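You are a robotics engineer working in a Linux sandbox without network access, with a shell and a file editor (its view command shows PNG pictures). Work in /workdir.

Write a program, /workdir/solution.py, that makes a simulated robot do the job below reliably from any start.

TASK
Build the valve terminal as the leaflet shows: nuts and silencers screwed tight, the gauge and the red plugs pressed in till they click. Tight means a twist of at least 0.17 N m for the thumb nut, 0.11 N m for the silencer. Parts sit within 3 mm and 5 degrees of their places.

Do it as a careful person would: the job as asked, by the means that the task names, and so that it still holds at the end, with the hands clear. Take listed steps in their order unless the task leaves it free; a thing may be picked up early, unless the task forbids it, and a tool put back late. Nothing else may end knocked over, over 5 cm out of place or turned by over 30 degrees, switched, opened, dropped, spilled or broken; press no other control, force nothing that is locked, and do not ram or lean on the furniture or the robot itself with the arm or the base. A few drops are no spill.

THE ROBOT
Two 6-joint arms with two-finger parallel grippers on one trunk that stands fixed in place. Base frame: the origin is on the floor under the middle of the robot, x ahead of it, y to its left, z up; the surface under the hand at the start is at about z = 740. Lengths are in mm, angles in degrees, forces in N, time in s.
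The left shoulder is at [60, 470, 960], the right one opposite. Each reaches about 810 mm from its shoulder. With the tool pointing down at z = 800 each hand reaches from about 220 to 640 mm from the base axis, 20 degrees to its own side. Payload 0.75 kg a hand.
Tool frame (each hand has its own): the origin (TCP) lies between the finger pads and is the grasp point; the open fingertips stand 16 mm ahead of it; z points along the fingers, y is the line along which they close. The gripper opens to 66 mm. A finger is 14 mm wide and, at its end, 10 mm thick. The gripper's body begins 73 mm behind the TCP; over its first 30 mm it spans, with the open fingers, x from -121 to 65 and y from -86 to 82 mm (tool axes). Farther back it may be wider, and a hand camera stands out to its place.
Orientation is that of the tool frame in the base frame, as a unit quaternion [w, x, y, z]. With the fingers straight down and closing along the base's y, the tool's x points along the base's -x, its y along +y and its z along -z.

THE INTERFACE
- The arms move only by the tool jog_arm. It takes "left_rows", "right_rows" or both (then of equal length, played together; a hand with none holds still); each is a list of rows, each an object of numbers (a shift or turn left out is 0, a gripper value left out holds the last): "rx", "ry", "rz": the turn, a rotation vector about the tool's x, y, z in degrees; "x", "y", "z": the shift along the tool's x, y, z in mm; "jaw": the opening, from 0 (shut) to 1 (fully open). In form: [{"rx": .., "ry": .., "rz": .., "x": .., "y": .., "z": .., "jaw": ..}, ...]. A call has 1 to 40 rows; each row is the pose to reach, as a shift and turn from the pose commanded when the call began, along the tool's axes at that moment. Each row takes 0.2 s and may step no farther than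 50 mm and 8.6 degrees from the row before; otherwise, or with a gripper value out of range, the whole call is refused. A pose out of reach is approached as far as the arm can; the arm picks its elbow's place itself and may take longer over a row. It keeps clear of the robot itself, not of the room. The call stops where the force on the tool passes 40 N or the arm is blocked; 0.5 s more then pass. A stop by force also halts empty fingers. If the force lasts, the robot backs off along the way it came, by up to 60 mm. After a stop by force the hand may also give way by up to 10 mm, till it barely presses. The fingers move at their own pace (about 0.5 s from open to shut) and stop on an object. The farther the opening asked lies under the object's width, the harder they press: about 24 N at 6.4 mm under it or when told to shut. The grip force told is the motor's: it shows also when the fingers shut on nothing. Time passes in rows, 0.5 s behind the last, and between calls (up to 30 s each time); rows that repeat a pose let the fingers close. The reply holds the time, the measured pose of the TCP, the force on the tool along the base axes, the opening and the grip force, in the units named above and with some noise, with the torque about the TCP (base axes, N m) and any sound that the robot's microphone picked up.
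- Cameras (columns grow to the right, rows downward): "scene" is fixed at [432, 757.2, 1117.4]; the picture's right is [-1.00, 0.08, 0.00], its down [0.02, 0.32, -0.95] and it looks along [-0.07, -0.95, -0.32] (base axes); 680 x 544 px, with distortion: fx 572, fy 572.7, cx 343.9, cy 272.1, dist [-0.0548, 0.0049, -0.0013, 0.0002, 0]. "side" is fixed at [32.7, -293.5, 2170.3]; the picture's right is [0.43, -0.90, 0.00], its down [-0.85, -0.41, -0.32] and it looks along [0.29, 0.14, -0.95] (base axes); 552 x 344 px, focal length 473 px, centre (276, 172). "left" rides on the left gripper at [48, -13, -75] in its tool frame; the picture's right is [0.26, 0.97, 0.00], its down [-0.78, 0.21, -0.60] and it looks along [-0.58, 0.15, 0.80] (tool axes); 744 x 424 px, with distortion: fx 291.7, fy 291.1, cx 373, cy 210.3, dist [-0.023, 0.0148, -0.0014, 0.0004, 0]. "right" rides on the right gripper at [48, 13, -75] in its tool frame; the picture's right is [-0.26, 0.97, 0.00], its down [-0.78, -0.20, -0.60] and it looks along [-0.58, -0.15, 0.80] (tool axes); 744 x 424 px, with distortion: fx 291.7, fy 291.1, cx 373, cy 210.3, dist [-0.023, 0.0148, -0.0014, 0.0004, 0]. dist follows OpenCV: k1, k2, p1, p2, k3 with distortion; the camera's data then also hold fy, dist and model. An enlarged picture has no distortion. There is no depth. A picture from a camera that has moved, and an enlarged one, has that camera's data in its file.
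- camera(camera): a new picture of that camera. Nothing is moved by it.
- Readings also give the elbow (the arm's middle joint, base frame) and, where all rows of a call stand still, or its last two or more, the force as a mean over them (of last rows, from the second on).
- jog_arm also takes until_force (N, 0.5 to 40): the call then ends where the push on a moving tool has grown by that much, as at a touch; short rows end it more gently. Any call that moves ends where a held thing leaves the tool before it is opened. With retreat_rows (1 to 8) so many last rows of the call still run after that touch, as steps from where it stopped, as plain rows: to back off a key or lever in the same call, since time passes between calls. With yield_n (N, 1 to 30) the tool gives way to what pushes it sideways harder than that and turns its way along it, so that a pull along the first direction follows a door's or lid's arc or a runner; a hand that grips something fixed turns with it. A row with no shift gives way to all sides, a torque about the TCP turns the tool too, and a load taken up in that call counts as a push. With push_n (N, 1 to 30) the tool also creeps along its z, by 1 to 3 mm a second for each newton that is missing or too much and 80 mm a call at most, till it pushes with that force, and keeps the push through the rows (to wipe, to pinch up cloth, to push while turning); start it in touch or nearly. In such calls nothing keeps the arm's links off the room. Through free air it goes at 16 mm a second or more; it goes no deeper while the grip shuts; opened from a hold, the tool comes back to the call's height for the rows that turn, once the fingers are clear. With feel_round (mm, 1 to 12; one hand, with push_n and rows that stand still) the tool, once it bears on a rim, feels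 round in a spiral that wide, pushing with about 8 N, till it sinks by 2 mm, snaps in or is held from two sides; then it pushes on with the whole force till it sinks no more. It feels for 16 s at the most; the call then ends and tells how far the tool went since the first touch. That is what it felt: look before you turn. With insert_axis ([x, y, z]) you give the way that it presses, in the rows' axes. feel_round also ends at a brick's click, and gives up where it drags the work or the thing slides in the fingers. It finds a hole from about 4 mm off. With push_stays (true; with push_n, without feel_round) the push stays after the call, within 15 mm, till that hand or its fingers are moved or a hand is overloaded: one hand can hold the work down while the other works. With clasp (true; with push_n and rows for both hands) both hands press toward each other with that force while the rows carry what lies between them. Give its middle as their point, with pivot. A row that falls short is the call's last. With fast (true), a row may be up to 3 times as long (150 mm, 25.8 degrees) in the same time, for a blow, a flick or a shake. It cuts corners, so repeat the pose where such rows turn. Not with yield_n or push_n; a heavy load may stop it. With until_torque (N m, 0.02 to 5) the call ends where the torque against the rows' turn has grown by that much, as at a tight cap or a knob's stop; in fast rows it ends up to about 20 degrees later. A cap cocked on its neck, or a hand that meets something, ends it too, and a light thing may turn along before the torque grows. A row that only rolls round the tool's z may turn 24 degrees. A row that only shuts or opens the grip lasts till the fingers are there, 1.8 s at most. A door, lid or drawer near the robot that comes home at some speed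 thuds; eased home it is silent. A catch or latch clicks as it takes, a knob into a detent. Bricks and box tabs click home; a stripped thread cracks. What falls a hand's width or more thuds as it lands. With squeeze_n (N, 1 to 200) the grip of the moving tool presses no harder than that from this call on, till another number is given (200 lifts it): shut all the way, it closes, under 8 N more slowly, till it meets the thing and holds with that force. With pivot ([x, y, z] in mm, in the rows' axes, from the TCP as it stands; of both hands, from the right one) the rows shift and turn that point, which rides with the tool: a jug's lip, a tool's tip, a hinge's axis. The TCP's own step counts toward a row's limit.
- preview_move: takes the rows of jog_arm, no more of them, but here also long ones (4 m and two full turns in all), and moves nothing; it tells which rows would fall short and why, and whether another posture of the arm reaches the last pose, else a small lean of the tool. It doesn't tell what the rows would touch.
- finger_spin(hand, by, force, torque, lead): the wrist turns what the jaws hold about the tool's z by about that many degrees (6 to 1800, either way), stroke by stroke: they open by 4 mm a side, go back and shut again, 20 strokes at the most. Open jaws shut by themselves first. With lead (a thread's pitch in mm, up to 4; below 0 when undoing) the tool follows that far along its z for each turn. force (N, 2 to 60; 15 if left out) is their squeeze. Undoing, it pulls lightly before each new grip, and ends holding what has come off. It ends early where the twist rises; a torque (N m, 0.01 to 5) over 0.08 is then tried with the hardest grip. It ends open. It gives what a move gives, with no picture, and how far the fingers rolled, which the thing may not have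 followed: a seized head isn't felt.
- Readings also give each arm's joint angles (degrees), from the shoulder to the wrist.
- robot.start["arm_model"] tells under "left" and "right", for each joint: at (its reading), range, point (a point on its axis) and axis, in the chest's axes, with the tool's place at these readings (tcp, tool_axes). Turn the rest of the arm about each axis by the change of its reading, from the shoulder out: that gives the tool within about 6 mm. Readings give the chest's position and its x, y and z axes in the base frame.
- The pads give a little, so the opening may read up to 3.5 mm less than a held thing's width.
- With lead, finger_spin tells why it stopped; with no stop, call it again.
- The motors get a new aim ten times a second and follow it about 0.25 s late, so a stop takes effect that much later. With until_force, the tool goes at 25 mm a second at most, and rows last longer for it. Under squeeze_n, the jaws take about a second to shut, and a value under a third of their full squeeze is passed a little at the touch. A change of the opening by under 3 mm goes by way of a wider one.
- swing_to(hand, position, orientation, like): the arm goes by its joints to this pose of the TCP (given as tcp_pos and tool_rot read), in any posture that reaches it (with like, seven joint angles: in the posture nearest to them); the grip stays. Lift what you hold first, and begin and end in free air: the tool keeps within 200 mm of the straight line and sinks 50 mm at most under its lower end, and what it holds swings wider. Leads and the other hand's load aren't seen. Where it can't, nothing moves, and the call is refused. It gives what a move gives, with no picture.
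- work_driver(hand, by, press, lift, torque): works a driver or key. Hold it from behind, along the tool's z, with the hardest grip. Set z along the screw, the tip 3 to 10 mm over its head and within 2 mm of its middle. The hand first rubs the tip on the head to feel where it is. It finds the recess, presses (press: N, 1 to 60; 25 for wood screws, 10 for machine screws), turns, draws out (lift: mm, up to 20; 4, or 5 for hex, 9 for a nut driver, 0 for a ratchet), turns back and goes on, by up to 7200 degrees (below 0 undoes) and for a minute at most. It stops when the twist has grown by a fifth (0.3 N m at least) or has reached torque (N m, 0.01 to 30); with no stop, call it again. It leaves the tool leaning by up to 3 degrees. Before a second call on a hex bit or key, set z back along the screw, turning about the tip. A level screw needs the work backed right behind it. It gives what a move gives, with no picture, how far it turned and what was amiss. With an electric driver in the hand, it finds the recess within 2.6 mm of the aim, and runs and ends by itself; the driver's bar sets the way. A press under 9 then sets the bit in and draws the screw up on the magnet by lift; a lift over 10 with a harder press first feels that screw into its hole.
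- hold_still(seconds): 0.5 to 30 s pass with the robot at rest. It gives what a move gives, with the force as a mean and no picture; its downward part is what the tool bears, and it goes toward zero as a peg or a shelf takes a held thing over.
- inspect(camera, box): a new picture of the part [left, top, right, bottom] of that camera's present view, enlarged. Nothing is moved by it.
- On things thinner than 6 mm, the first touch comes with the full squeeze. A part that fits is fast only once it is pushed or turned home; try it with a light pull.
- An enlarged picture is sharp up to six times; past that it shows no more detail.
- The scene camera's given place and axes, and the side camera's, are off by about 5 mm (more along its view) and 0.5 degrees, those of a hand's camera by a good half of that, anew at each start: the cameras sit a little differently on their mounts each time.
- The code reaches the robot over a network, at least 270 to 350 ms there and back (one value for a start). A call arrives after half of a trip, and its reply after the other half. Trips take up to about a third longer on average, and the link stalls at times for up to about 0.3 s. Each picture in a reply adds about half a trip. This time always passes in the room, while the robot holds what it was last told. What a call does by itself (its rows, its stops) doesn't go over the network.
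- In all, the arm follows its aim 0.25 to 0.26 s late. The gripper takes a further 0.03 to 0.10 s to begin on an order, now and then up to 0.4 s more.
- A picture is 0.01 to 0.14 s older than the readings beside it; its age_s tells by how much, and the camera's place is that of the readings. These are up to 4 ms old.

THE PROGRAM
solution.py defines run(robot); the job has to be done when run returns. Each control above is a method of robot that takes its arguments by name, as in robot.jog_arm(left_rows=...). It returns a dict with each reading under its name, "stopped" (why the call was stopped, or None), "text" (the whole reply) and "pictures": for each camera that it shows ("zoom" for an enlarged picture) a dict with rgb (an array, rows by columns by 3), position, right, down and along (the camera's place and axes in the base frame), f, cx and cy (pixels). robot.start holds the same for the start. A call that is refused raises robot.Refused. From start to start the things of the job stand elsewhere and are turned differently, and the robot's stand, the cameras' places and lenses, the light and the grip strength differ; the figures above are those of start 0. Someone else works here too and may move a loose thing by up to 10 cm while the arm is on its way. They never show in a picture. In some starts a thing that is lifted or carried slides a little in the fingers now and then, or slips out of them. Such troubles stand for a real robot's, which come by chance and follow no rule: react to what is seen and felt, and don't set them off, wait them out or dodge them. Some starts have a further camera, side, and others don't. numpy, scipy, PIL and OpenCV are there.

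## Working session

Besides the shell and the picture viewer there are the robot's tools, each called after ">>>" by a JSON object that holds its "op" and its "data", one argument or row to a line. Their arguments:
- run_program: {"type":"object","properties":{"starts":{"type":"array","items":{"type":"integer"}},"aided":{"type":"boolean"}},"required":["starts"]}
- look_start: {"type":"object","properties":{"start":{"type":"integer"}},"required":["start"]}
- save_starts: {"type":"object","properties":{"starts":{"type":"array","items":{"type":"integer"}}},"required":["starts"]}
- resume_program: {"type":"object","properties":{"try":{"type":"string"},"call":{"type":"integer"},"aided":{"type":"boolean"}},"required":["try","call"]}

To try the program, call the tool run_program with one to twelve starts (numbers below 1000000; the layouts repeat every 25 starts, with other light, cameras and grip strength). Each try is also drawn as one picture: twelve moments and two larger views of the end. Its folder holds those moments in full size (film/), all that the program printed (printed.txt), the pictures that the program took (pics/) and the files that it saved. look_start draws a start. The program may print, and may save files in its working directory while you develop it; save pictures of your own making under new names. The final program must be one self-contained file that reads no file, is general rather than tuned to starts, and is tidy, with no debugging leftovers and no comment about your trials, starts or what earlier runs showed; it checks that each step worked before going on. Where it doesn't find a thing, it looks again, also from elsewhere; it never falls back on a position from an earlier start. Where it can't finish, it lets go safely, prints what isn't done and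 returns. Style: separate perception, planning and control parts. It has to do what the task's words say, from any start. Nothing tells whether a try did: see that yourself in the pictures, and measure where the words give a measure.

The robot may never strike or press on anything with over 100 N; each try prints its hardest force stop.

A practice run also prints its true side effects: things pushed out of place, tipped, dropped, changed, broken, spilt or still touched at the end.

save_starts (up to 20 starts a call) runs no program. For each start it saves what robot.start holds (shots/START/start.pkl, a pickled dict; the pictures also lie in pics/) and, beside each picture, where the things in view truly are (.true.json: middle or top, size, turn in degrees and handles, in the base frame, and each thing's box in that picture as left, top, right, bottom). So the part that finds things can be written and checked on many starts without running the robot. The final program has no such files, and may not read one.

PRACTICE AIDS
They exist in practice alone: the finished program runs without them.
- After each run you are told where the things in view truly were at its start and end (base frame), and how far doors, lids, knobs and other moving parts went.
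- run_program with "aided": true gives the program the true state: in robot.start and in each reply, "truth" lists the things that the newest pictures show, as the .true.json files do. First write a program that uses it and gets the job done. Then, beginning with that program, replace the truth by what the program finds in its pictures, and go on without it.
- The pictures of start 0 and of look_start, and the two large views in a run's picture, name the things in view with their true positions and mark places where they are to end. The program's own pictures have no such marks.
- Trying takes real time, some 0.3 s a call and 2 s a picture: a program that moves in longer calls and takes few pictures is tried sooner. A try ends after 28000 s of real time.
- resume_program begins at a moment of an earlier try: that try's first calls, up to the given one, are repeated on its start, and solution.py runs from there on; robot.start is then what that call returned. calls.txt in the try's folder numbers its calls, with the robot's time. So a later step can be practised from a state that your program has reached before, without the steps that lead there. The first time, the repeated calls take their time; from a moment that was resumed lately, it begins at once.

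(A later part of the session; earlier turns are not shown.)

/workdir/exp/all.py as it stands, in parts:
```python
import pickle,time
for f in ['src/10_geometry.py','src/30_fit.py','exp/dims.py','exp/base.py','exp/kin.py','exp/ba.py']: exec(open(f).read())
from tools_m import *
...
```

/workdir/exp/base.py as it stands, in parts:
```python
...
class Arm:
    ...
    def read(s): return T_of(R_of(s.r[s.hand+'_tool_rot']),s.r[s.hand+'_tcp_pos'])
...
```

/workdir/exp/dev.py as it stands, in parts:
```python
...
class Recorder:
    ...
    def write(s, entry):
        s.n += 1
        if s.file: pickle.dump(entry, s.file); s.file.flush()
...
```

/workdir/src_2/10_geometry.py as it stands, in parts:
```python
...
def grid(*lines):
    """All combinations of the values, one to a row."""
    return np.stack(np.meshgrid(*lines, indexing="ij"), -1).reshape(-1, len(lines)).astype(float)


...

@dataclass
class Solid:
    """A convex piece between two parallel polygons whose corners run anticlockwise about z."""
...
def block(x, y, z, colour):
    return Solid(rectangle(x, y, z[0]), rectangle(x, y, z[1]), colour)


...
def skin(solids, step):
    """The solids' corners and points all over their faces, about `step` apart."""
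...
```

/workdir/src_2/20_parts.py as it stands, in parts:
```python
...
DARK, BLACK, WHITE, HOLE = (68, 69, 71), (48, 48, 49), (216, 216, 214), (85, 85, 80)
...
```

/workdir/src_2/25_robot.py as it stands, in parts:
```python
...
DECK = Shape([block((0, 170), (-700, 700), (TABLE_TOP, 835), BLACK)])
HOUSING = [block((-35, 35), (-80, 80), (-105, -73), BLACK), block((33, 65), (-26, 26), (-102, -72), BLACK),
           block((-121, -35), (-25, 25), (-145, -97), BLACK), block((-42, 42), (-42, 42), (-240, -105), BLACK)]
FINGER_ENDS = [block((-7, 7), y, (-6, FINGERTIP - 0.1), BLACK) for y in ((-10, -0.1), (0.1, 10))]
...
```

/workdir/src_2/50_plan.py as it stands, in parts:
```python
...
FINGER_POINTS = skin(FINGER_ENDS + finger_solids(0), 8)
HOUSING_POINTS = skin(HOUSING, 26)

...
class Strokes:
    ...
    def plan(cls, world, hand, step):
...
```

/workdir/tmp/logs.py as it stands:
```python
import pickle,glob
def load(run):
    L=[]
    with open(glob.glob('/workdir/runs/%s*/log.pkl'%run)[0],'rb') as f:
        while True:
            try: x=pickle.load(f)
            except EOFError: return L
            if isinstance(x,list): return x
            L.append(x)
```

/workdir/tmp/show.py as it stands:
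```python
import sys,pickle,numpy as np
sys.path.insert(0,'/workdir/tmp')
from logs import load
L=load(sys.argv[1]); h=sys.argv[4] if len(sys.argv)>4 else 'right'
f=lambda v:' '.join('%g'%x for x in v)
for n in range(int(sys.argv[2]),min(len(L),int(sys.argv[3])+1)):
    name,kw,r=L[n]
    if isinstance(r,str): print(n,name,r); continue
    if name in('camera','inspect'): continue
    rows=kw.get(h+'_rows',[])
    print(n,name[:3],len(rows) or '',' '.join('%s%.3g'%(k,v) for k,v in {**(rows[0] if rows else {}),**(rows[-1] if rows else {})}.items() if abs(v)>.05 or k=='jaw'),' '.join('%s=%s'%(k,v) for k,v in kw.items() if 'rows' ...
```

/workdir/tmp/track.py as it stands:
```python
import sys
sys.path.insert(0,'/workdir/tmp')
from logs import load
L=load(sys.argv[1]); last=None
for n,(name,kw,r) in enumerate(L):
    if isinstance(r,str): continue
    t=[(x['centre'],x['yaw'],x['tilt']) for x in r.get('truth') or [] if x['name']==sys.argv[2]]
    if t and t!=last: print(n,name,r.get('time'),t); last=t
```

```bash
cd /workdir && ./nt 027_start83 195 300 "steer|arrive|TEXT|fit |match [^b]|match bl[a]|leaflet" | cut -c1-200 | head -40; echo; ./nt 027_start83 1150 1182 "steer|arrive|match|leaflet|stock" | cut -c1-220
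```

```text
[198 473] set 3.75 [-0.03 -0.18 -3.75 0.5 -0.44 0.04]
[201 476] set on 1.87 [-0.71 1.02 -1.87 0.76 -0.11 0.37]
[208 491] truth seat left green valve [-1.03 -4.16 -0.75] yaw -0.1 tilt 0.47 0 [374.0, -60.0, 799.0] -91.0
[208 491] check the green valve on place 2 0.0 [0.04 -0.12 -0.02 0.44 0.58 -0.75]
[208 491] DONE the green valve on place 2
[208 491] TROUBLE the blue valve on place 4 the blue valve can't be grasped where it lies
[227 542] match blue valve [308.6 214.95 758.27] [0.45 0. -0.9] 97.5 2672.28 0.52 0.46
[227 542] stock [('blue valve', 309.0, 215.0, 758.0), ('orange valve', 461.0, -95.0, 763.0), ('clamp bar', 551.0, 135.0, 745.0), ('blanking block', 519.0, -7.0, 757.0), ('gauge', 500.0, -255.0, 757.0)
[227 542] TROUBLE the blue valve on place 4 the blue valve can't be grasped where it lies
[246 620] match blue valve [308.68 215.25 758.27] [0.45 0. -0.9] 100.0 2576.96 0.51 0.44
[246 620] stock [('blue valve', 309.0, 215.0, 758.0), ('orange valve', 462.0, -94.0, 763.0), ('clamp bar', 552.0, 135.0, 745.0), ('blanking block', 518.0, -7.0, 757.0), ('gauge', 500.0, -255.0, 757.0)
[246 620] TROUBLE the blue valve on place 4 the blue valve can't be grasped where it lies
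[265 697] match blue valve [308.06 214.58 758.27] [0.45 0. -0.9] 100.0 2594.07 0.5 0.44
[265 697] stock [('blue valve', 308.0, 215.0, 758.0), ('orange valve', 461.0, -94.0, 763.0), ('clamp bar', 552.0, 135.0, 745.0), ('blanking block', 518.0, -7.0, 757.0), ('gauge', 500.0, -255.0, 757.0)
[265 697] TROUBLE the blue valve on place 4 the blue valve can't be grasped where it lies
[284 766] match blue valve [309.36 210.26 762.5] [0. 0. 1.] 95.0 2170.81 0.45 0.46
[284 766] stock [('blue valve', 309.0, 210.0, 763.0), ('orange valve', 461.0, -95.0, 763.0), ('clamp bar', 551.0, 134.0, 745.0), ('blanking block', 519.0, -6.0, 757.0), ('gauge', 500.0, -255.0, 757.0)
[287 788] truth loose left blue valve [2.3 -2.92 -0.81] yaw -0.96 tilt 0.16 0 [309.0, 215.0, 763.0] 6.0
[287 788] seen blue valve [1.66 -2.04 -0.31 0.15 -0.07 0.04] -0.54
[287 788] pick left 3.92 [-0. 0. 28.6 127.28 127.28 -0.] 54 66.0 [311.29 212.37 768.66] [-0. 0. -1.]
[297 802] lowered [1.89 -0.56 1.06 0. -0.41 -0.58]
[298 803] gripped 53.9 54 [1.83 0.72 1.06 -0.03 0.41 -0.58]

[1151 2381] fit red plug 0.6 231 [0.29 0.08 -0.11 -0.06 -0.24 -0.11]
[1151 2381] fit red plug 0.6 230 [0.42 0.05 -0.38 -0.41 -0.21 1.]
[1151 2381] truth held right red plug [-3.62 -5.44 0.68] yaw -112.98 tilt 1.05 0 [542.0, -339.0, 814.0] 25.0
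[1151 2381] held [0.13 0.02 -0. -0.21 0.12 -0.11]
[1155 2390] fit manifold 0.98 787 [0.06 0.46 0.5 0.01 -0.36 0.]
[1155 2390] fit red plug 0.72 232 [0.05 0.09 -0.07 0.19 -0.01 -0.09]
[1155 2390] fit red plug 0.73 232 [0.27 0.13 -0.61 -0.28 0.19 -0.79]
[1155 2390] truth held right red plug [-1.23 -2.78 0.19] yaw -112.91 tilt 0.39 1 [326.0, -87.0, 829.0] -8.0
[1155 2390] held [-0.01 0.04 -0. 0.13 0.14 -0.09]
[1162 2399] fit manifold 0.94 776 [0.14 0.18 0.43 0.13 -0.26 0.01]
[1164 2403] press 10.58 [-1.12 -1.49 -10.58 -0.67 -0. 0.69]
[1165 2408] TEXT jog_arm the right tool went since the first touch: [-0.9, -1.4, -8.7] | heard: snap | stopped in row 3 (right hand): it sank and bears again, or is held from two sides; the commanded pose is now the meas
[1166 2409] pressed 12.0 [0.17 -0.39 -1.7 -0.89 -0.01 0.7] snap
[1167 2410] TEXT swing_to heard: pop
[1174 2420] fit manifold 0.93 848 [0.07 -0.05 -0.01 0. 0.08 0.01]
[1174 2420] fit red plug 0.92 252 [-0.1 0.1 2.63 -0.6 -0.09 -0.09]
[1174 2420] truth seat right red plug [-0.57 -2.55 -0.51] yaw -81.78 tilt 0.59 0 [327.0, -88.0, 793.0] -9.0
[1174 2420] check the red plug in the far port of the blanked place 0.0 [-0.1 0.1 2.63 -0.6 -0.09 -0.09]
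[1177 2425] fit manifold 0.97 808 [-0.19 0.24 -0.01 0.05 0.04 0.04]
[1177 2425] fit red plug 1.0 256 [0. 0.25 2.37 -0.42 -0.14 -0.33]
[1177 2425] truth seat right red plug [-0.77 -2.24 -0.83] yaw -81.99 tilt 0.38 0 [327.0, -88.0, 793.0] -9.0
[1177 2425] check the red plug in the far port of the blanked place 0.0 [0. 0.25 2.37 -0.42 -0.14 -0.33]
[1180 2432] fit manifold 0.97 986 [0.24 -0.2 -0.16 0. -0.15 0.01]
[1180 2432] fit red plug 0.97 232 [-0.11 0.06 3.2 0.77 0.45 -0.32]
[1180 2432] truth seat right red plug [-0.4 -3.06 -0.27] yaw -82.0 tilt 0.83 0 [327.0, -88.0, 793.0] -9.0
[1180 2432] check the red plug in the far port of the blanked place 0.0 [-0.11 0.06 3.2 0.77 0.45 -0.32]
[1180 2432] TROUBLE the red plug in the far port of the blanked place the red plug in the far port of the blanked place does not sit right
```

```bash
cd /workdir && grep -H "heard: pop\|crack" runs/02[57]*/notes.txt | cut -c1-120; ./py tmp/show.py 027_start83 1163 1170 right; ./py tmp/show.py 027_start83 1272 1280 right;  ./nt 027_start88 1160 1190 "steer|arrive|match|leaflet|stock|fit man|check" | cut -c1-200; ./py tmp/show.py 027_start88 1168 1178 right
```

```text
runs/025_start51/notes.txt:[1349 2495] TEXT jog_arm heard: pop
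runs/025_start51/notes.txt:[1402 2592] TEXT jog_arm heard: pop
runs/025_start54/notes.txt:[1018 2003] TEXT jog_arm heard: pop
runs/025_start54/notes.txt:[1126 2202] TEXT jog_arm heard: pop
runs/025_start54/notes.txt:[1235 2406] TEXT jog_arm heard: pop
runs/025_start54/notes.txt:[1400 2705] TEXT jog_arm heard: pop
runs/025_start56/notes.txt:[1141 2172] TEXT jog_arm heard: pop
runs/025_start56/notes.txt:[1252 2385] TEXT jog_arm heard: pop
runs/025_start56/notes.txt:[1297 2461] TEXT jog_arm heard: pop
runs/025_start56/notes.txt:[1341 2534] TEXT jog_arm heard: pop
runs/025_start60/notes.txt:[1293 2442] TEXT jog_arm heard: pop
runs/025_start60/notes.txt:[1339 2532] TEXT jog_arm heard: pop
runs/025_start60/notes.txt:[1385 2606] TEXT jog_arm heard: pop
runs/027_start82/notes.txt:[1102 1991] TEXT swing_to heard: pop
runs/027_start83/notes.txt:[1167 2410] TEXT swing_to heard: pop
runs/027_start83/notes.txt:[1277 2614] TEXT swing_to heard: pop
runs/027_start83/notes.txt:[1302 2659] TEXT jog_arm heard: pop
runs/027_start88/notes.txt:[1175 2164] TEXT swing_to heard: pop
1163 swi    | 326.3 -81.7 819.7 F 2.6 2.3 5 T -0.37 0.13 0.08 w 11.1 q5 41.3 
1164 swi    | 325.9 -81.9 818.5 F -1.1 -2.1 7.7 T -0.08 -0.11 0.05 w 11.1 q5 41.1 
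1165 jog 3  push_n=12.0 feel_round=4 insert_axis=[0.030325644030325463, -0.01621177201621175, 0.9994085919994087] | 324.7 -83 809.5 F 1.4 0.7 2.6 T 0.13 -0.24 0.07 w 11.1 q5 41.2 snap
1166 swi    | 324.6 -83.1 809.6 F -5.3 -7.8 -5.8 T 0.33 -0.41 0.02 w 11.1 q5 41.1 
1167 swi    | 324.6 -82.9 810.2 F -4.9 -6.4 -1.8 T 0.26 -0.25 0.07 w 11.1 q5 41.1 pop
1168 jog 2 jaw0.305  | 324.9 -82 810.3 F 3.9 6.8 -0.1 T -0.38 0.17 0.01 w 20.2 q5 41.0 
1169 jog 6 x-5.76 y3.96 z-48.7 rx-1.19 ry-1.1 rz0.553  | 325.7 -81.5 848.7 F -0.9 -1.6 -9.5 T 0.32 -0.28 0.06 w 20.2 q5 41.0 
1170 jog 3 x2.21 y-3.52 z3.91 rx0.552 ry0.114 rz-0.213  | 325.6 -82.4 847.6 F 10.2 15.3 -3.5 T -0.3 0.31 -0.06 w 20.2 q5 41.0 
1272 swi    | 299.9 -82.7 818 F 1.2 0.6 5.7 T -0.38 0.2 -0.02 w 11.2 q5 29.3 
1273 swi    | 300.3 -82.4 814.7 F 0 1.6 5 T -0.34 0.22 -0.04 w 11.2 q5 29.3 
1274 swi    | 299.7 -83.1 812.2 F -3.6 -7.1 3.1 T 0.39 -0.17 -0.03 w 11.2 q5 29.3 
1275 jog 3  push_n=12.0 feel_round=4 insert_axis=[0.04856896270672528, -0.003434209486778806, 0.9988139276495867] | 300.9 -82.4 806.6 F 5.5 8.8 6.7 T -0.48 0.16 0 w 11.2 q5 28.9 snap
1276 swi    | 300.8 -82.5 806.7 F -5.5 -9.2 -7.4 T 0.43 -0.38 0.06 w 11.2 q5 28.9 
1277 swi    | 300.9 -82.2 807 F 2.2 3.3 -1 T -0.4 0.15 -0.03 w 11.2 q5 28.9 pop
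1278 jog 2 jaw0.306  | 301.2 -81.7 807 F -2.3 -4 -3.4 T 0.32 -0.27 0.03 w 19.8 q5 28.9 
1279 jog 6 x-6.69 y1.74 z-49.2 rx-0.77 ry-1.38 rz0.579  | 301.9 -81.2 846.5 F -1.1 -1.5 -8.1 T 0.28 -0.3 0.09 w 19.8 q5 29.0 
1280 jog 3 x3.06 y-2.92 z3.84 rx0.503 ry0.234 rz-0.235  | 302.6 -82.2 846.4 F 9.1 15.1 -3.5 T -0.23 0.23 -0.05 w 19.8 q5 29.0 
[1163 2146] fit red plug 0.93 199 [0.36 0.27 -0.43 0.21 -0.69 -0.28]
[1163 2146] truth held right red plug [-0.16 -2.05 0.95] yaw 63.26 tilt 0.87 1 [378.0, -88.0, 827.0] -154.0
[1163 2146] held [-0.2 -0.21 0. 0.02 0.73 -0.28]
[1172 2160] press 10.72 [-1.23 -1.29 -10.72 -0.49 0.13 0.86]
[1173 2162] TEXT jog_arm the right tool went since the first touch: [-0.2, -0.1, -1.3] | heard: snap | stopped in row 3 (right hand): it sank and bears again, or is held from two sides; the commanded 
[1174 2163] pressed 12.0 [-0.17 -0.92 -2.53 -0.37 0.02 0.81] snap
[1175 2164] TEXT swing_to heard: pop
[1182 2175] fit red plug 1.0 257 [0.03 -0.02 1.93 -0.34 -0.07 0.1]
[1182 2175] truth seat right red plug [0.74 -2.37 -1.37] yaw 64.82 tilt 0.3 0 [377.0, -88.0, 793.0] -155.0
[1185 2180] fit red plug 1.0 251 [0.07 -0.09 1.86 -0.08 0.1 0.14]
[1185 2180] truth seat right red plug [0.46 -2.63 -1.77] yaw 64.89 tilt 0.21 0 [377.0, -88.0, 793.0] -155.0
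[1188 2187] fit red plug 0.95 240 [0.04 -0.01 1.66 0.19 0.28 -0.02]
[1188 2187] truth seat right red plug [1.09 -2.92 -2.17] yaw 64.7 tilt 0.33 0 [377.0, -88.0, 793.0] -155.0
[1188 2187] TROUBLE the red plug in the far port of the blanked place the red plug in the far port of the blanked place does not sit right
1168 swi    | 375.9 -88.5 826.9 F -6.1 -5.5 3.1 T 0.26 -0.21 -0.01 w 11.1 q5 34.3 
1171 swi    | 375.4 -89.4 823.1 F -8.5 -9.8 5.8 T -0.39 0.26 0.04 w 11.1 q5 34.2 
1172 swi    | 377.5 -86.7 822 F -0.3 1.3 8.3 T -0.42 0.36 0.08 w 11.1 q5 34.2 
1173 jog 3  push_n=12.0 feel_round=4 insert_axis=[-0.04227391120600366, -0.05483459403077809, 0.9976001622538093] | 376.8 -86.8 813.7 F 1.5 0.7 3.3 T 0.16 -0.26 -0.05 w 11.1 q5 34.1 snap
1174 swi    | 376.6 -87 813.8 F -8.6 -9.7 -7 T 0.34 -0.39 -0.01 w 11.1 q5 34.2 
1175 swi    | 377 -86.9 814.9 F 5.7 6 1.1 T -0.42 0.24 0.04 w 11.1 q5 34.1 pop
1176 jog 2 jaw0.305  | 377.1 -86.5 814.9 F 4.6 5.8 -0.1 T -0.34 0.24 0.01 w 20.3 q5 34.1 
1177 jog 5 x-1.7 y4.89 z-48.5 rx-1.19 ry-0.992 rz0.0945  | 377.6 -85.9 849.9 F -0.3 0.3 -8.8 T 0.32 -0.27 0 w 20.3 q5 34.6 
1178 jog 3 x3.77 y-3.18 z4.18 rx0.519 ry0.708 rz-0.333  | 375.8 -87.6 849.1 F 12.9 16.5 -3.8 T -0.27 0.15 0.01 w 20.3 q5 33.9 
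```

```bash
cd /workdir && for s in 67 69 70 74 78 80 82 83 88 89; do echo "$s: $(grep -E "\] (thread|felt|first stroke)" runs/027_start$s/notes.txt | sed 's/\[ */[/g; s/  */ /g' | awk '{if($3=="thread") printf "| T%.1f ",$4; else if($3=="felt") printf "%s %.1f r%.0f,%.0f ",substr($4,1,1),-$7,$8,$9; else printf "s%d ",$5}')"; done; for s in 67 69 70 74 78 80 82 83 88 89; do echo "$s: $(grep -E "\] (wrench|TIGHT|eased)" runs/027_start$s/notes.txt | sed 's/\[ */[/g; s/  */ /g' | python3 -c "
import sys,re
o=''
for l in sys.stdin:
    if 'wrench' in l:
        m=re.search(r'wrench \[([^\]]*)\] (\S+) (\S+)',l); o+=' ['+' '.join('%d'%round(100*float(x)) for x in m[1].split())+']@'+m[3]
    elif 'eased' in l: o+=' e'+l.split()[-1]
    else: o+=' '+l.split()[-1][0]+' |'
print(o)")"; done
```

```text
67: | T7.4 T 6.6 r5,3 | T7.0 F 5.9 r-3,3 s150 | T4.5 F 1.9 r-1,-0 s103 | T5.9 F 1.7 r0,-0 s150 
69: | T7.8 F 6.6 r7,6 s149 | T7.0 F 6.4 r-2,2 s150 | T4.6 F 2.6 r-2,1 s98 | T4.3 F 2.9 r-1,0 s150 
70: | T7.8 F 7.5 r-0,-1 s150 | T7.1 F 4.3 r-1,1 s150 | T4.2 F 2.4 r-1,1 s102 | T4.4 F 1.2 r1,-1 s150 
74: | T7.5 F 5.9 r0,-0 s150 | T8.3 T 7.0 r-4,2 s150 | T4.6 F 2.8 r-2,0 s98 | T4.0 F 1.8 r-1,-1 s150 
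78: | T14.9 T 6.4 r2,1 s149 | T15.0 T 6.4 r-2,1 s150 | T4.7 F 2.8 r1,-1 s95 | T3.9 F 0.8 r-1,-0 s150 
80: | T8.0 F 8.0 r-0,-0 s150 | T7.5 F 5.8 r-0,0 s150 | T5.0 F 0.9 r0,-0 s101 | T4.6 F 1.3 r1,-0 s150 
82: | T13.2 F 7.3 r-0,-0 s150 | T7.5 F 6.8 r-4,2 s150 | T5.3 F 3.4 r-1,-0 s102 | T3.7 F 2.6 r-1,-1 s150 
83: | T15.4 T 2.1 r-2,-0 s150 | T7.6 F 6.0 r-3,1 s150 | T4.5 T -0.4 r-0,0 s99 | T4.7 F 0.0 r0,-0 s150 
88: | T16.6 T 8.3 r-2,1 | T6.0 T -1.7 r-2,-0 s150 | T5.4 T 1.4 r0,-0 s95 | T5.0 F 0.3 r-1,0 s150 
89: | T8.7 T 6.6 r5,2 s148 | T15.0 T 7.2 r-1,-1 s150 | T4.5 F 2.6 r-2,2 s101 | T4.3 F 1.5 r-0,0 s150 
67:  [17 21]@-0.33 e0.19 e0.29 [19 14 9 27 31]@-0.28 T | [19 20 23 24]@0.11 T | [26 20]@0.03 T | [20 12 4 27]@0.01 T |
69:  [21 23]@0.09 e0.19 e0.42 [7 4 15 14 21 20 22]@-0.39 [33 33]@-0.43 T | [11 19 17 13 16 7 12]@0.14 [18 14 18 20 27 28]@0.04 T | [29 22]@0.05 T | [0 11 13 26 7 32]@-0.06 T |
70:  [11 7 13 9 21]@-0.26 e0.2 e0.33 [20 25 27]@-0.25 T | [7 20 17 20 25 25]@0.15 T | [7 13 12 20 14 15 17]@-0.07 T | [10 16 21]@0.05 T |
74:  [28 30]@0.01 e0.19 e0.34 [21 15 28 35]@-0.08 T | [14 33 32]@-0.01 T | [20 20]@-0.01 T | [21 15 11 20]@-0.01 T |
78:  [28 31]@0.06 e0.2 e0.38 [18 22 26]@-0.49 T | [33 36]@0.07 T | [8 14 16 19 17]@0.05 T | [12 13 10 6 13 16 12]@-0.04 [16 5 5 12 13 7 25]@-0.18 T |
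80:  [17 20]@-0.32 e0.19 e0.31 [22 10 14 25]@-0.26 T | [13 15 17 18 18 21 22]@-0.1 [28 28]@-0.14 T | [11 22 19]@0.04 T | [7 26 32]@0.09 T |
82:  [32 40]@0.05 e0.2 e0.38 [13 15 10 20 23 27]@-0.39 T | [18 18 12 23 21 30]@0.09 T | [23 19]@0.05 T | [28 16 18]@0.02 T |
83:  [20 11 13]@-0.24 e0.2 e0.33 [21 10 6 16 27 36]@-0.32 T | [11 19 13 26 27]@0.22 T | [7 5 17 20]@-0.42 T | [28 12 12 11 16 17]@-0.08 T |
88:  [17 20]@0.08 e0.19 e0.41 [26 18 13 12 9 21 21]@-0.03 [10 4 10 20 21 14 7]@-0.15 T | [10 15 14 25 29]@0.03 T | [14 14 14 20 18]@0.01 T | [8 1 20 14 25]@-0.21 T |
89:  [11 14 13]@-0.31 e0.2 e0.32 [11 6 21 23 31]@-0.28 T | [13 16 13 15 17 22 19]@0.15 [22 25 17 16 24]@0.06 T | [19 18]@0.07 T | [14 24 18]@0.06 T |
```

```bash
cd /workdir && cat > tmp/wr.py <<'E'
import sys,re,numpy as np
sys.path.insert(0,'/workdir/tmp')
from logs import load
from scipy.spatial.transform import Rotation as R
for run in sys.argv[1:]:
    L=load(run); print(run,'grip',max(r['right_finger_force'] for n,k,r in L if isinstance(r,dict) and 'right_finger_force' in r))
    for l in open(f'/workdir/runs/{run}/notes.txt'):
        m=re.match(r'\[(\d+) \d+\] wrench \[([^\]]*)\] (\S+) (\S+)',l)
        if not m: continue
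        n=int(m[1]); k=len(m[2].split()); h=L[n][1]['hand']; out=[]; last=None
        for i in range(n-k,n+1):
            r=L[i][2]; p=np.array(r[h+'_tcp_pos'])
            it=min([t for t in r.get('truth',[]) if t['name'] in('thumb nut','silencer')],key=lambda t:np.linalg.norm(p[:2]-t['centre'][:2]))
            w,x,y,z=r[h+'_tool_rot']; M=R.from_quat([x,y,z,w]).as_matrix(); tw=-np.array(r[h+'_wrist_torque'])@M[:,2]; yaw=np.degrees(np.arctan2(M[1,0],M[0,0]))
            if last: out.append('%.0f/%.0f:%d'%((last[0]-yaw+180)%360-180,(last[1]-it['yaw']+180)%360-180,round(100*tw)))
            last=(yaw,it['yaw'])
        print('  ',h[0],it['name'][:3],'fr',m[3],'h',m[4],'z',it['centre'][2],' '.join(out))
E
./py tmp/wr.py 027_start88 027_start70 027_start78 027_start67 027_start89
```

```text
027_start88 grip 22.9
   r thu fr 0.06 h 0.08 z 825.0 5/5:24 6/3:27
   r thu fr 0.06 h -0.03 z 825.0 5/2:33 6/0:25 7/0:18 6/1:19 6/0:16 6/0:29 6/0:28
   r thu fr 0.06 h -0.15 z 825.0 5/0:18 6/1:11 5/0:17 6/0:27 6/0:28 6/1:20 6/0:12
   r thu fr 0.06 h 0.03 z 825.0 5/1:16 6/4:21 6/4:19 6/4:30 6/4:34
   r sil fr 0.05 h 0.01 z 792.0 5/0:17 6/0:20 6/0:20 6/0:26 6/0:24
   r sil fr 0.04 h -0.21 z 792.0 5/1:13 6/0:6 6/0:22 6/0:20 6/0:27
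027_start70 grip 33.8
   r thu fr 0.07 h -0.26 z 825.0 6/6:15 6/6:12 6/6:17 6/6:13 6/5:25
   l thu fr 0.07 h -0.25 z 825.0 5/5:25 6/5:33 6/6:36
   r thu fr 0.07 h 0.15 z 826.0 6/1:13 6/3:25 6/5:26 6/6:25 6/5:30 6/6:31
   r sil fr 0.07 h -0.07 z 792.0 5/0:16 6/1:22 6/4:18 6/3:26 7/0:19 6/0:20 6/0:22
   r sil fr 0.07 h 0.05 z 792.0 5/0:17 6/3:23 6/5:28
027_start78 grip 33.9
   r thu fr 0.05 h 0.06 z 825.0 5/5:31 5/5:38
   l thu fr 0.07 h -0.49 z 825.0 5/5:24 6/4:28 6/4:34
   r thu fr 0.05 h 0.07 z 825.0 5/5:35 6/5:39
   r sil fr 0.07 h 0.05 z 792.0 5/0:15 6/3:19 6/5:21 6/4:26 6/0:23
   r sil fr 0.07 h -0.04 z 792.0 5/3:21 6/0:22 6/0:16 6/0:14 6/0:22 6/0:22 6/0:18
   r sil fr 0.07 h -0.18 z 792.0 5/0:25 7/0:14 6/0:13 5/0:21 6/0:21 7/0:16 5/0:30
027_start67 grip 33.8
   r thu fr 0.06 h -0.33 z 825.0 5/5:23 6/6:27
   l thu fr 0.07 h -0.28 z 825.0 5/3:26 7/0:21 6/1:16 5/1:34 6/5:38
   r thu fr 0.06 h 0.11 z 826.0 5/5:25 6/6:26 6/6:29 6/6:30
   r sil fr 0.06 h 0.03 z 792.0 4/2:33 6/0:26
   r sil fr 0.06 h 0.01 z 792.0 5/0:26 6/0:19 7/0:9 5/0:33
027_start89 grip 33.7
   r thu fr 0.04 h -0.31 z 825.0 5/5:16 6/6:19 6/5:18
   l thu fr 0.06 h -0.28 z 825.0 5/6:17 6/0:12 5/2:26 6/5:30 6/5:37
   r thu fr 0.04 h 0.15 z 826.0 5/5:19 6/6:22 6/6:18 6/5:21 6/6:22 6/6:28 6/6:24
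   r thu fr 0.04 h 0.06 z 826.0 5/5:27 6/6:29 7/1:21 6/0:22 6/2:30
   r sil fr 0.06 h 0.07 z 792.0 4/4:26 6/6:26
   r sil fr 0.05 h 0.06 z 792.0 5/4:18 6/1:31 6/0:24
```

```bash
cd /workdir && grep -n -A14 "def _start_thread" src_1/70*.py; ./nt 027_start88 1248 1290 "steer|arrive|match|leaflet|fit |check" | cut -c1-200 | head -14;  ./py tmp/track.py 027_start88 "blanking plug" | awk '$1>=1245 && $1<=1290' | cut -c1-150 | head; for s in 67 69 70 74 78 80 82 83 88 89 87; do echo "$s: $(grep -E "\] (set |DONE)" runs/027_start$s/notes.txt | grep -v "set down" | sed 's/\[ */[/g; s/  */ /g' | awk '{if($3=="DONE"){printf "| "; if($5=="clamp") exit} else if($4=="on") printf "(%.0f) ",$5; else printf "%.0f ",$4}')"; done
```

```text
192:    def _start_thread(self, step, tool):
193-        """Lowers the part till it bears on its thread; returns whether it got there."""
194-        length = step.thread.length
195-        height = self.arm.descend(tool, self.tip, self.lever, to=length - 1, give=2)
196-        note("thread", height, self.arm.miss(tool, self.tip))
197-        sank = self.arm.feel_in(self.PUSHES[0])
198-        note("felt", sank, self.arm.miss(tool, self.tip))
199-        return self.arm.height_over(tool, self.tip) < length + (3.5 if sank else 0.35 * (step.entry - length))
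200-
201-    def check_seat(self, step):
202-        """Looks at the step's seat, from elsewhere too if need be, and notes in the world what is there."""
203-        world, sightings = self.world, []
204-        world.expect_seated(step)
205-        for view in self.SEAT_VIEWS:
206-            target = apply(world.station @ step.seat, (0, 0, 20))
[1252 2313] stock [('red plug', 494.0, -174.0, 744.0)]
[1255 2328] truth loose right red plug [-0.03 -3.6 -2.03] yaw 1.15 tilt 89.94 90 [494.0, -171.0, 746.0] 105.0
[1255 2328] seen red plug [-0.36 0.07 -0.49 -0.25 0.06 0.] -2.06
[1255 2328] pick right 10.76 [14.77 -0. 20.94 -135.33 0. 118.68] 12 28.0 [501.15 -172.7 760.81] [-0.13 -0.03 -0.99]
[1263 2340] lowered [-2.17 -1.37 -2.18 -0.58 0.33 0.59]
[1264 2341] gripped 0.0 12 [-2.14 0.77 -2.48 -0.54 -0.47 0.52]
[1265 2342] TROUBLE the red plug in the near port of the blanked place the fingers did not shut on the red plug as they should
[1286 2400] stock [('red plug', 488.0, -157.0, 744.0)]
[1289 2415] truth loose right red plug [-0.15 -3.84 -2.12] yaw 172.34 tilt 89.95 90 [488.0, -153.0, 746.0] -73.0
[1289 2415] seen red plug [-0.44 -0.23 -0.48 -0.73 0.05 -0.01] -2.15
[1289 2415] pick right 10.79 [14.9 -0. 19. -127.28 0. 127.28] 12 28.0 [493.11 -155.26 760.93] [0. 0. -1.]
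1264 jog_arm 2341.0 [([377.0, -88.0, 791.0], -134.0, 0), ([490.0, -159.0, 746.0], 104.0, 90)]
1265 jog_arm 2342.5 [([377.0, -88.0, 791.0], -134.0, 0), ([489.0, -153.0, 747.0], -78.0, 95)]
1266 jog_arm 2344.9 [([377.0, -88.0, 791.0], -134.0, 0), ([488.0, -153.0, 746.0], -73.0, 90)]
67: 3 (-0) | 4 (-0) | 8 3 (0) | 4 (-0) | 3 (-1) | 22 18 (2) | 
69: 2 (-1) | 3 (-0) | 12 7 5 12 4 (0) | 4 (-0) | 2 (-1) | 18 (-2) | 
70: 3 (0) | 4 (-0) | 4 (1) | 2 (0) | 7 3 (-1) | 22 23 19 (-1) | 
74: 3 (0) | 4 (-0) | 3 (1) | 2 (-0) | 4 (-0) | 20 (-2) | 
78: 2 (-0) | 2 (0) | 8 4 (-1) | 3 (-0) | 3 (-1) | 19 (-1) | 
80: 3 (-1) | 4 (-1) | 9 4 (0) | 3 (-0) | 3 (-1) | 18 (-2) | 
82: 1 (1) | 3 (0) | 6 4 (0) | 4 (-0) | 12 2 (-0) | 27 18 (-1) | 
83: 3 (0) | 4 (2) | 4 (0) | 4 (-0) | 4 (-0) | 20 (-1) | 
88: 4 (-0) | 3 (-1) | 4 (0) | 4 (-1) | 3 (-1) | 22 18 (-2) | 
89: 4 (-0) | 4 (-0) | 3 (0) | 3 (-0) | 4 (-1) | 26 21 19 (-1) | 
87: 3 (0) | 6 3 (-1) | 4 (1) | 3 (-1) | 4 (-1) | 19 (8) (8) 20 (8) (8) 19 (9) (9) 18 (9) (9) 18 (10) (9) 20 (9) (9) 15 (-2) 18 (10) (10) 20 (10) (9) 20 (10) (9) 23 19 (13) (13) 23 23 24 23 24 
```

```bash
cd /workdir && grep -H "TROUBLE.*left the tool" runs/02*/notes.txt | sed 's/runs.//; s/.notes.txt//' | cut -c1-130; for r in 027_start83:58 027_start83:140 027_start87:268; do ./py - <<E
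import sys
sys.path.insert(0,'/workdir/tmp')
from logs import load
run,n='$r'.split(':'); n=int(n); L=load(run)
for i in range(n-3,n+1):
    r=L[i][2]
    h='left'; p=r.get(h+'_tcp_pos')
    if p: print(i,L[i][0],len(L[i][1].get('left_rows',[])),p,[(t['centre'],t['tilt']) for t in r.get('truth',[]) if 'valve' in t['name'] and abs(t['centre'][0]-p[0])+abs(t['centre'][1]-p[1])<90],r.get('heard'))
E
done
```

```text
020_start0:[310 585] TROUBLE the right arm was stopped: stopped in row 1 (right hand): the held thing left the tool; the commanded
021_start0:[310 585] TROUBLE the right arm was stopped: stopped in row 1 (right hand): the held thing left the tool; the commanded
022_start3:[268 473] TROUBLE the left arm did not get where it should (stopped in row 8 (left hand): the held thing left the tool;
022_start5:[847 1398] TROUBLE the right arm did not get where it should (stopped in row 5 (right hand): the held thing left the to
025_start50:[902 1639] TROUBLE the thumb nut on the right stud the left arm did not get where it should (stopped in row 3 (left ha
025_start51:[243 442] TROUBLE the orange valve on place 5 the right arm did not get where it should (stopped in row 8 (right hand)
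025_start61:[734 1360] TROUBLE the thumb nut on the right stud the left arm did not get where it should (stopped in row 5 (left ha
025_start61:[757 1395] TROUBLE the thumb nut on the right stud the left arm did not get where it should (stopped in row 1 (left ha
025_start61:[807 1471] TROUBLE the thumb nut on the right stud the left arm did not get where it should (stopped in row 3 (left ha
025_start63:[311 560] TROUBLE the orange valve on place 5 the right arm did not get where it should (stopped in row 8 (right hand)
027_start83:[58 176] TROUBLE the blue valve on place 1 the left arm did not get where it should (stopped in row 8 (left hand): the
027_start83:[140 344] TROUBLE the green valve on place 2 the left arm did not get where it should (stopped in row 8 (left hand): t
027_start87:[268 495] TROUBLE the orange valve on place 5 the left arm did not get where it should (stopped in row 8 (left hand): 
027_start87:[647 1192] TROUBLE the clamp bar over the studs the right arm did not get where it should (stopped in row 1 (right han
55 swing_to 0 [382.6, 152.2, 767.9] [([384.0, 148.0, 763.0], 0)] None
56 jog_arm 2 [383.9, 151.9, 767.8] [([384.0, 148.0, 763.0], 0)] None
57 jog_arm 8 [385.8, 151.8, 827.4] [([379.0, 148.0, 763.0], 0)] None
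58 swing_to 0 [386.2, 152.2, 827.2] [([379.0, 148.0, 763.0], 0)] None
137 swing_to 0 [419.3, 245.9, 768.0] [([419.0, 241.0, 763.0], 0)] None
138 jog_arm 2 [419.7, 245.9, 768.0] [([419.0, 242.0, 763.0], 0)] None
139 jog_arm 8 [422.5, 246.7, 829.0] [([417.0, 254.0, 763.0], 0)] None
140 swing_to 0 [422.3, 246.8, 829.2] [([417.0, 254.0, 763.0], 0)] None
265 swing_to 0 [634.1, 144.5, 766.9] [([638.0, 145.0, 763.0], 0)] None
266 jog_arm 2 [633.9, 144.3, 766.9] [([637.0, 145.0, 763.0], 0)] None
267 jog_arm 8 [634.5, 141.5, 828.9] [([623.0, 144.0, 763.0], 0)] None
268 swing_to 0 [633.3, 141.9, 828.8] [([623.0, 144.0, 763.0], 0)] None
```

```bash
cd /workdir && cp -r src src_2b && python3 - <<'E'
import re
def sub(f,a,b,n=1):
    s=open(f).read(); assert s.count(a)>=1,(f,a); assert n!=1 or s.count(a)==1,(f,a,s.count(a)); open(f,'w').write(s.replace(a,b))
sub('src/10_geometry.py','''@dataclass
class Body:''','''def lattice(box, step):
    """Points in rows and columns over a block's sides and top, at most `step` apart."""
    low, high = box.bottom[0], box.top[2]
    points = grid(*(np.linspace(first, last, int((last - first) / step) + 2) for first, last in zip(low, high)))
    return points[np.isclose(points[:, :2], low[:2]).any(1) | np.isclose(points, high).any(1)]


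@dataclass
class Body:''')
sub('src/25_robot.py','''HOUSING = [block((-35, 35), (-80, 80), (-105, -73), BLACK), block((33, 65), (-26, 26), (-102, -72), BLACK),
           block((-121, -35), (-25, 25), (-145, -97), BLACK), block((-42, 42), (-42, 42), (-240, -105), BLACK)]''',
'''HOUSING = [block((-35, 35), (-84, 82), (-105, -73), BLACK), block((35, 65), (-28, 28), (-102, -72), BLACK),
           block((-121, -35), (-30, 30), (-145, -86), BLACK)]
WRIST = block((-42, 42), (-42, 42), (-240, -105), BLACK)''')
sub('src/50_plan.py','HOUSING_POINTS = skin(HOUSING, 26)','HOUSING_POINTS = np.concatenate([lattice(box, 22) for box in HOUSING] + [lattice(WRIST, 46)])')
E
cat > tmp/g3.py <<'E'
import sys; sys.argv=sys.argv[:1]; __name__='x'
exec(open('/workdir/tmp/plan.py').read())
print(len(HOUSING_POINTS),len(FINGER_POINTS),len(skin(HOUSING+[WRIST],26)))
E
./py tmp/g3.py; cat tmp/planall.sh; ls tmp/*.txt tmp/*.log 2>/dev/null
```

```text
220 391 185
cd /workdir; export OMP_NUM_THREADS=1 OPENBLAS_NUM_THREADS=1
./py tmp/plan.py 0 1 2 3 4 5 6 7 8 9 10 11 > tmp/d1.txt 2>&1 & ./py tmp/plan.py 12 13 14 15 16 17 18 19 20 21 22 23 24 > tmp/d2.txt 2>&1; wait; cat tmp/d1.txt tmp/d2.txt | sed 's/\/e/\//g'
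tmp/d1.txt
tmp/d2.txt
tmp/m1.txt
tmp/m2.txt
tmp/planall.txt
tmp/r3.txt
tmp/s0.txt
tmp/s1.txt
tmp/snap1.log
tmp/snap2.log
```

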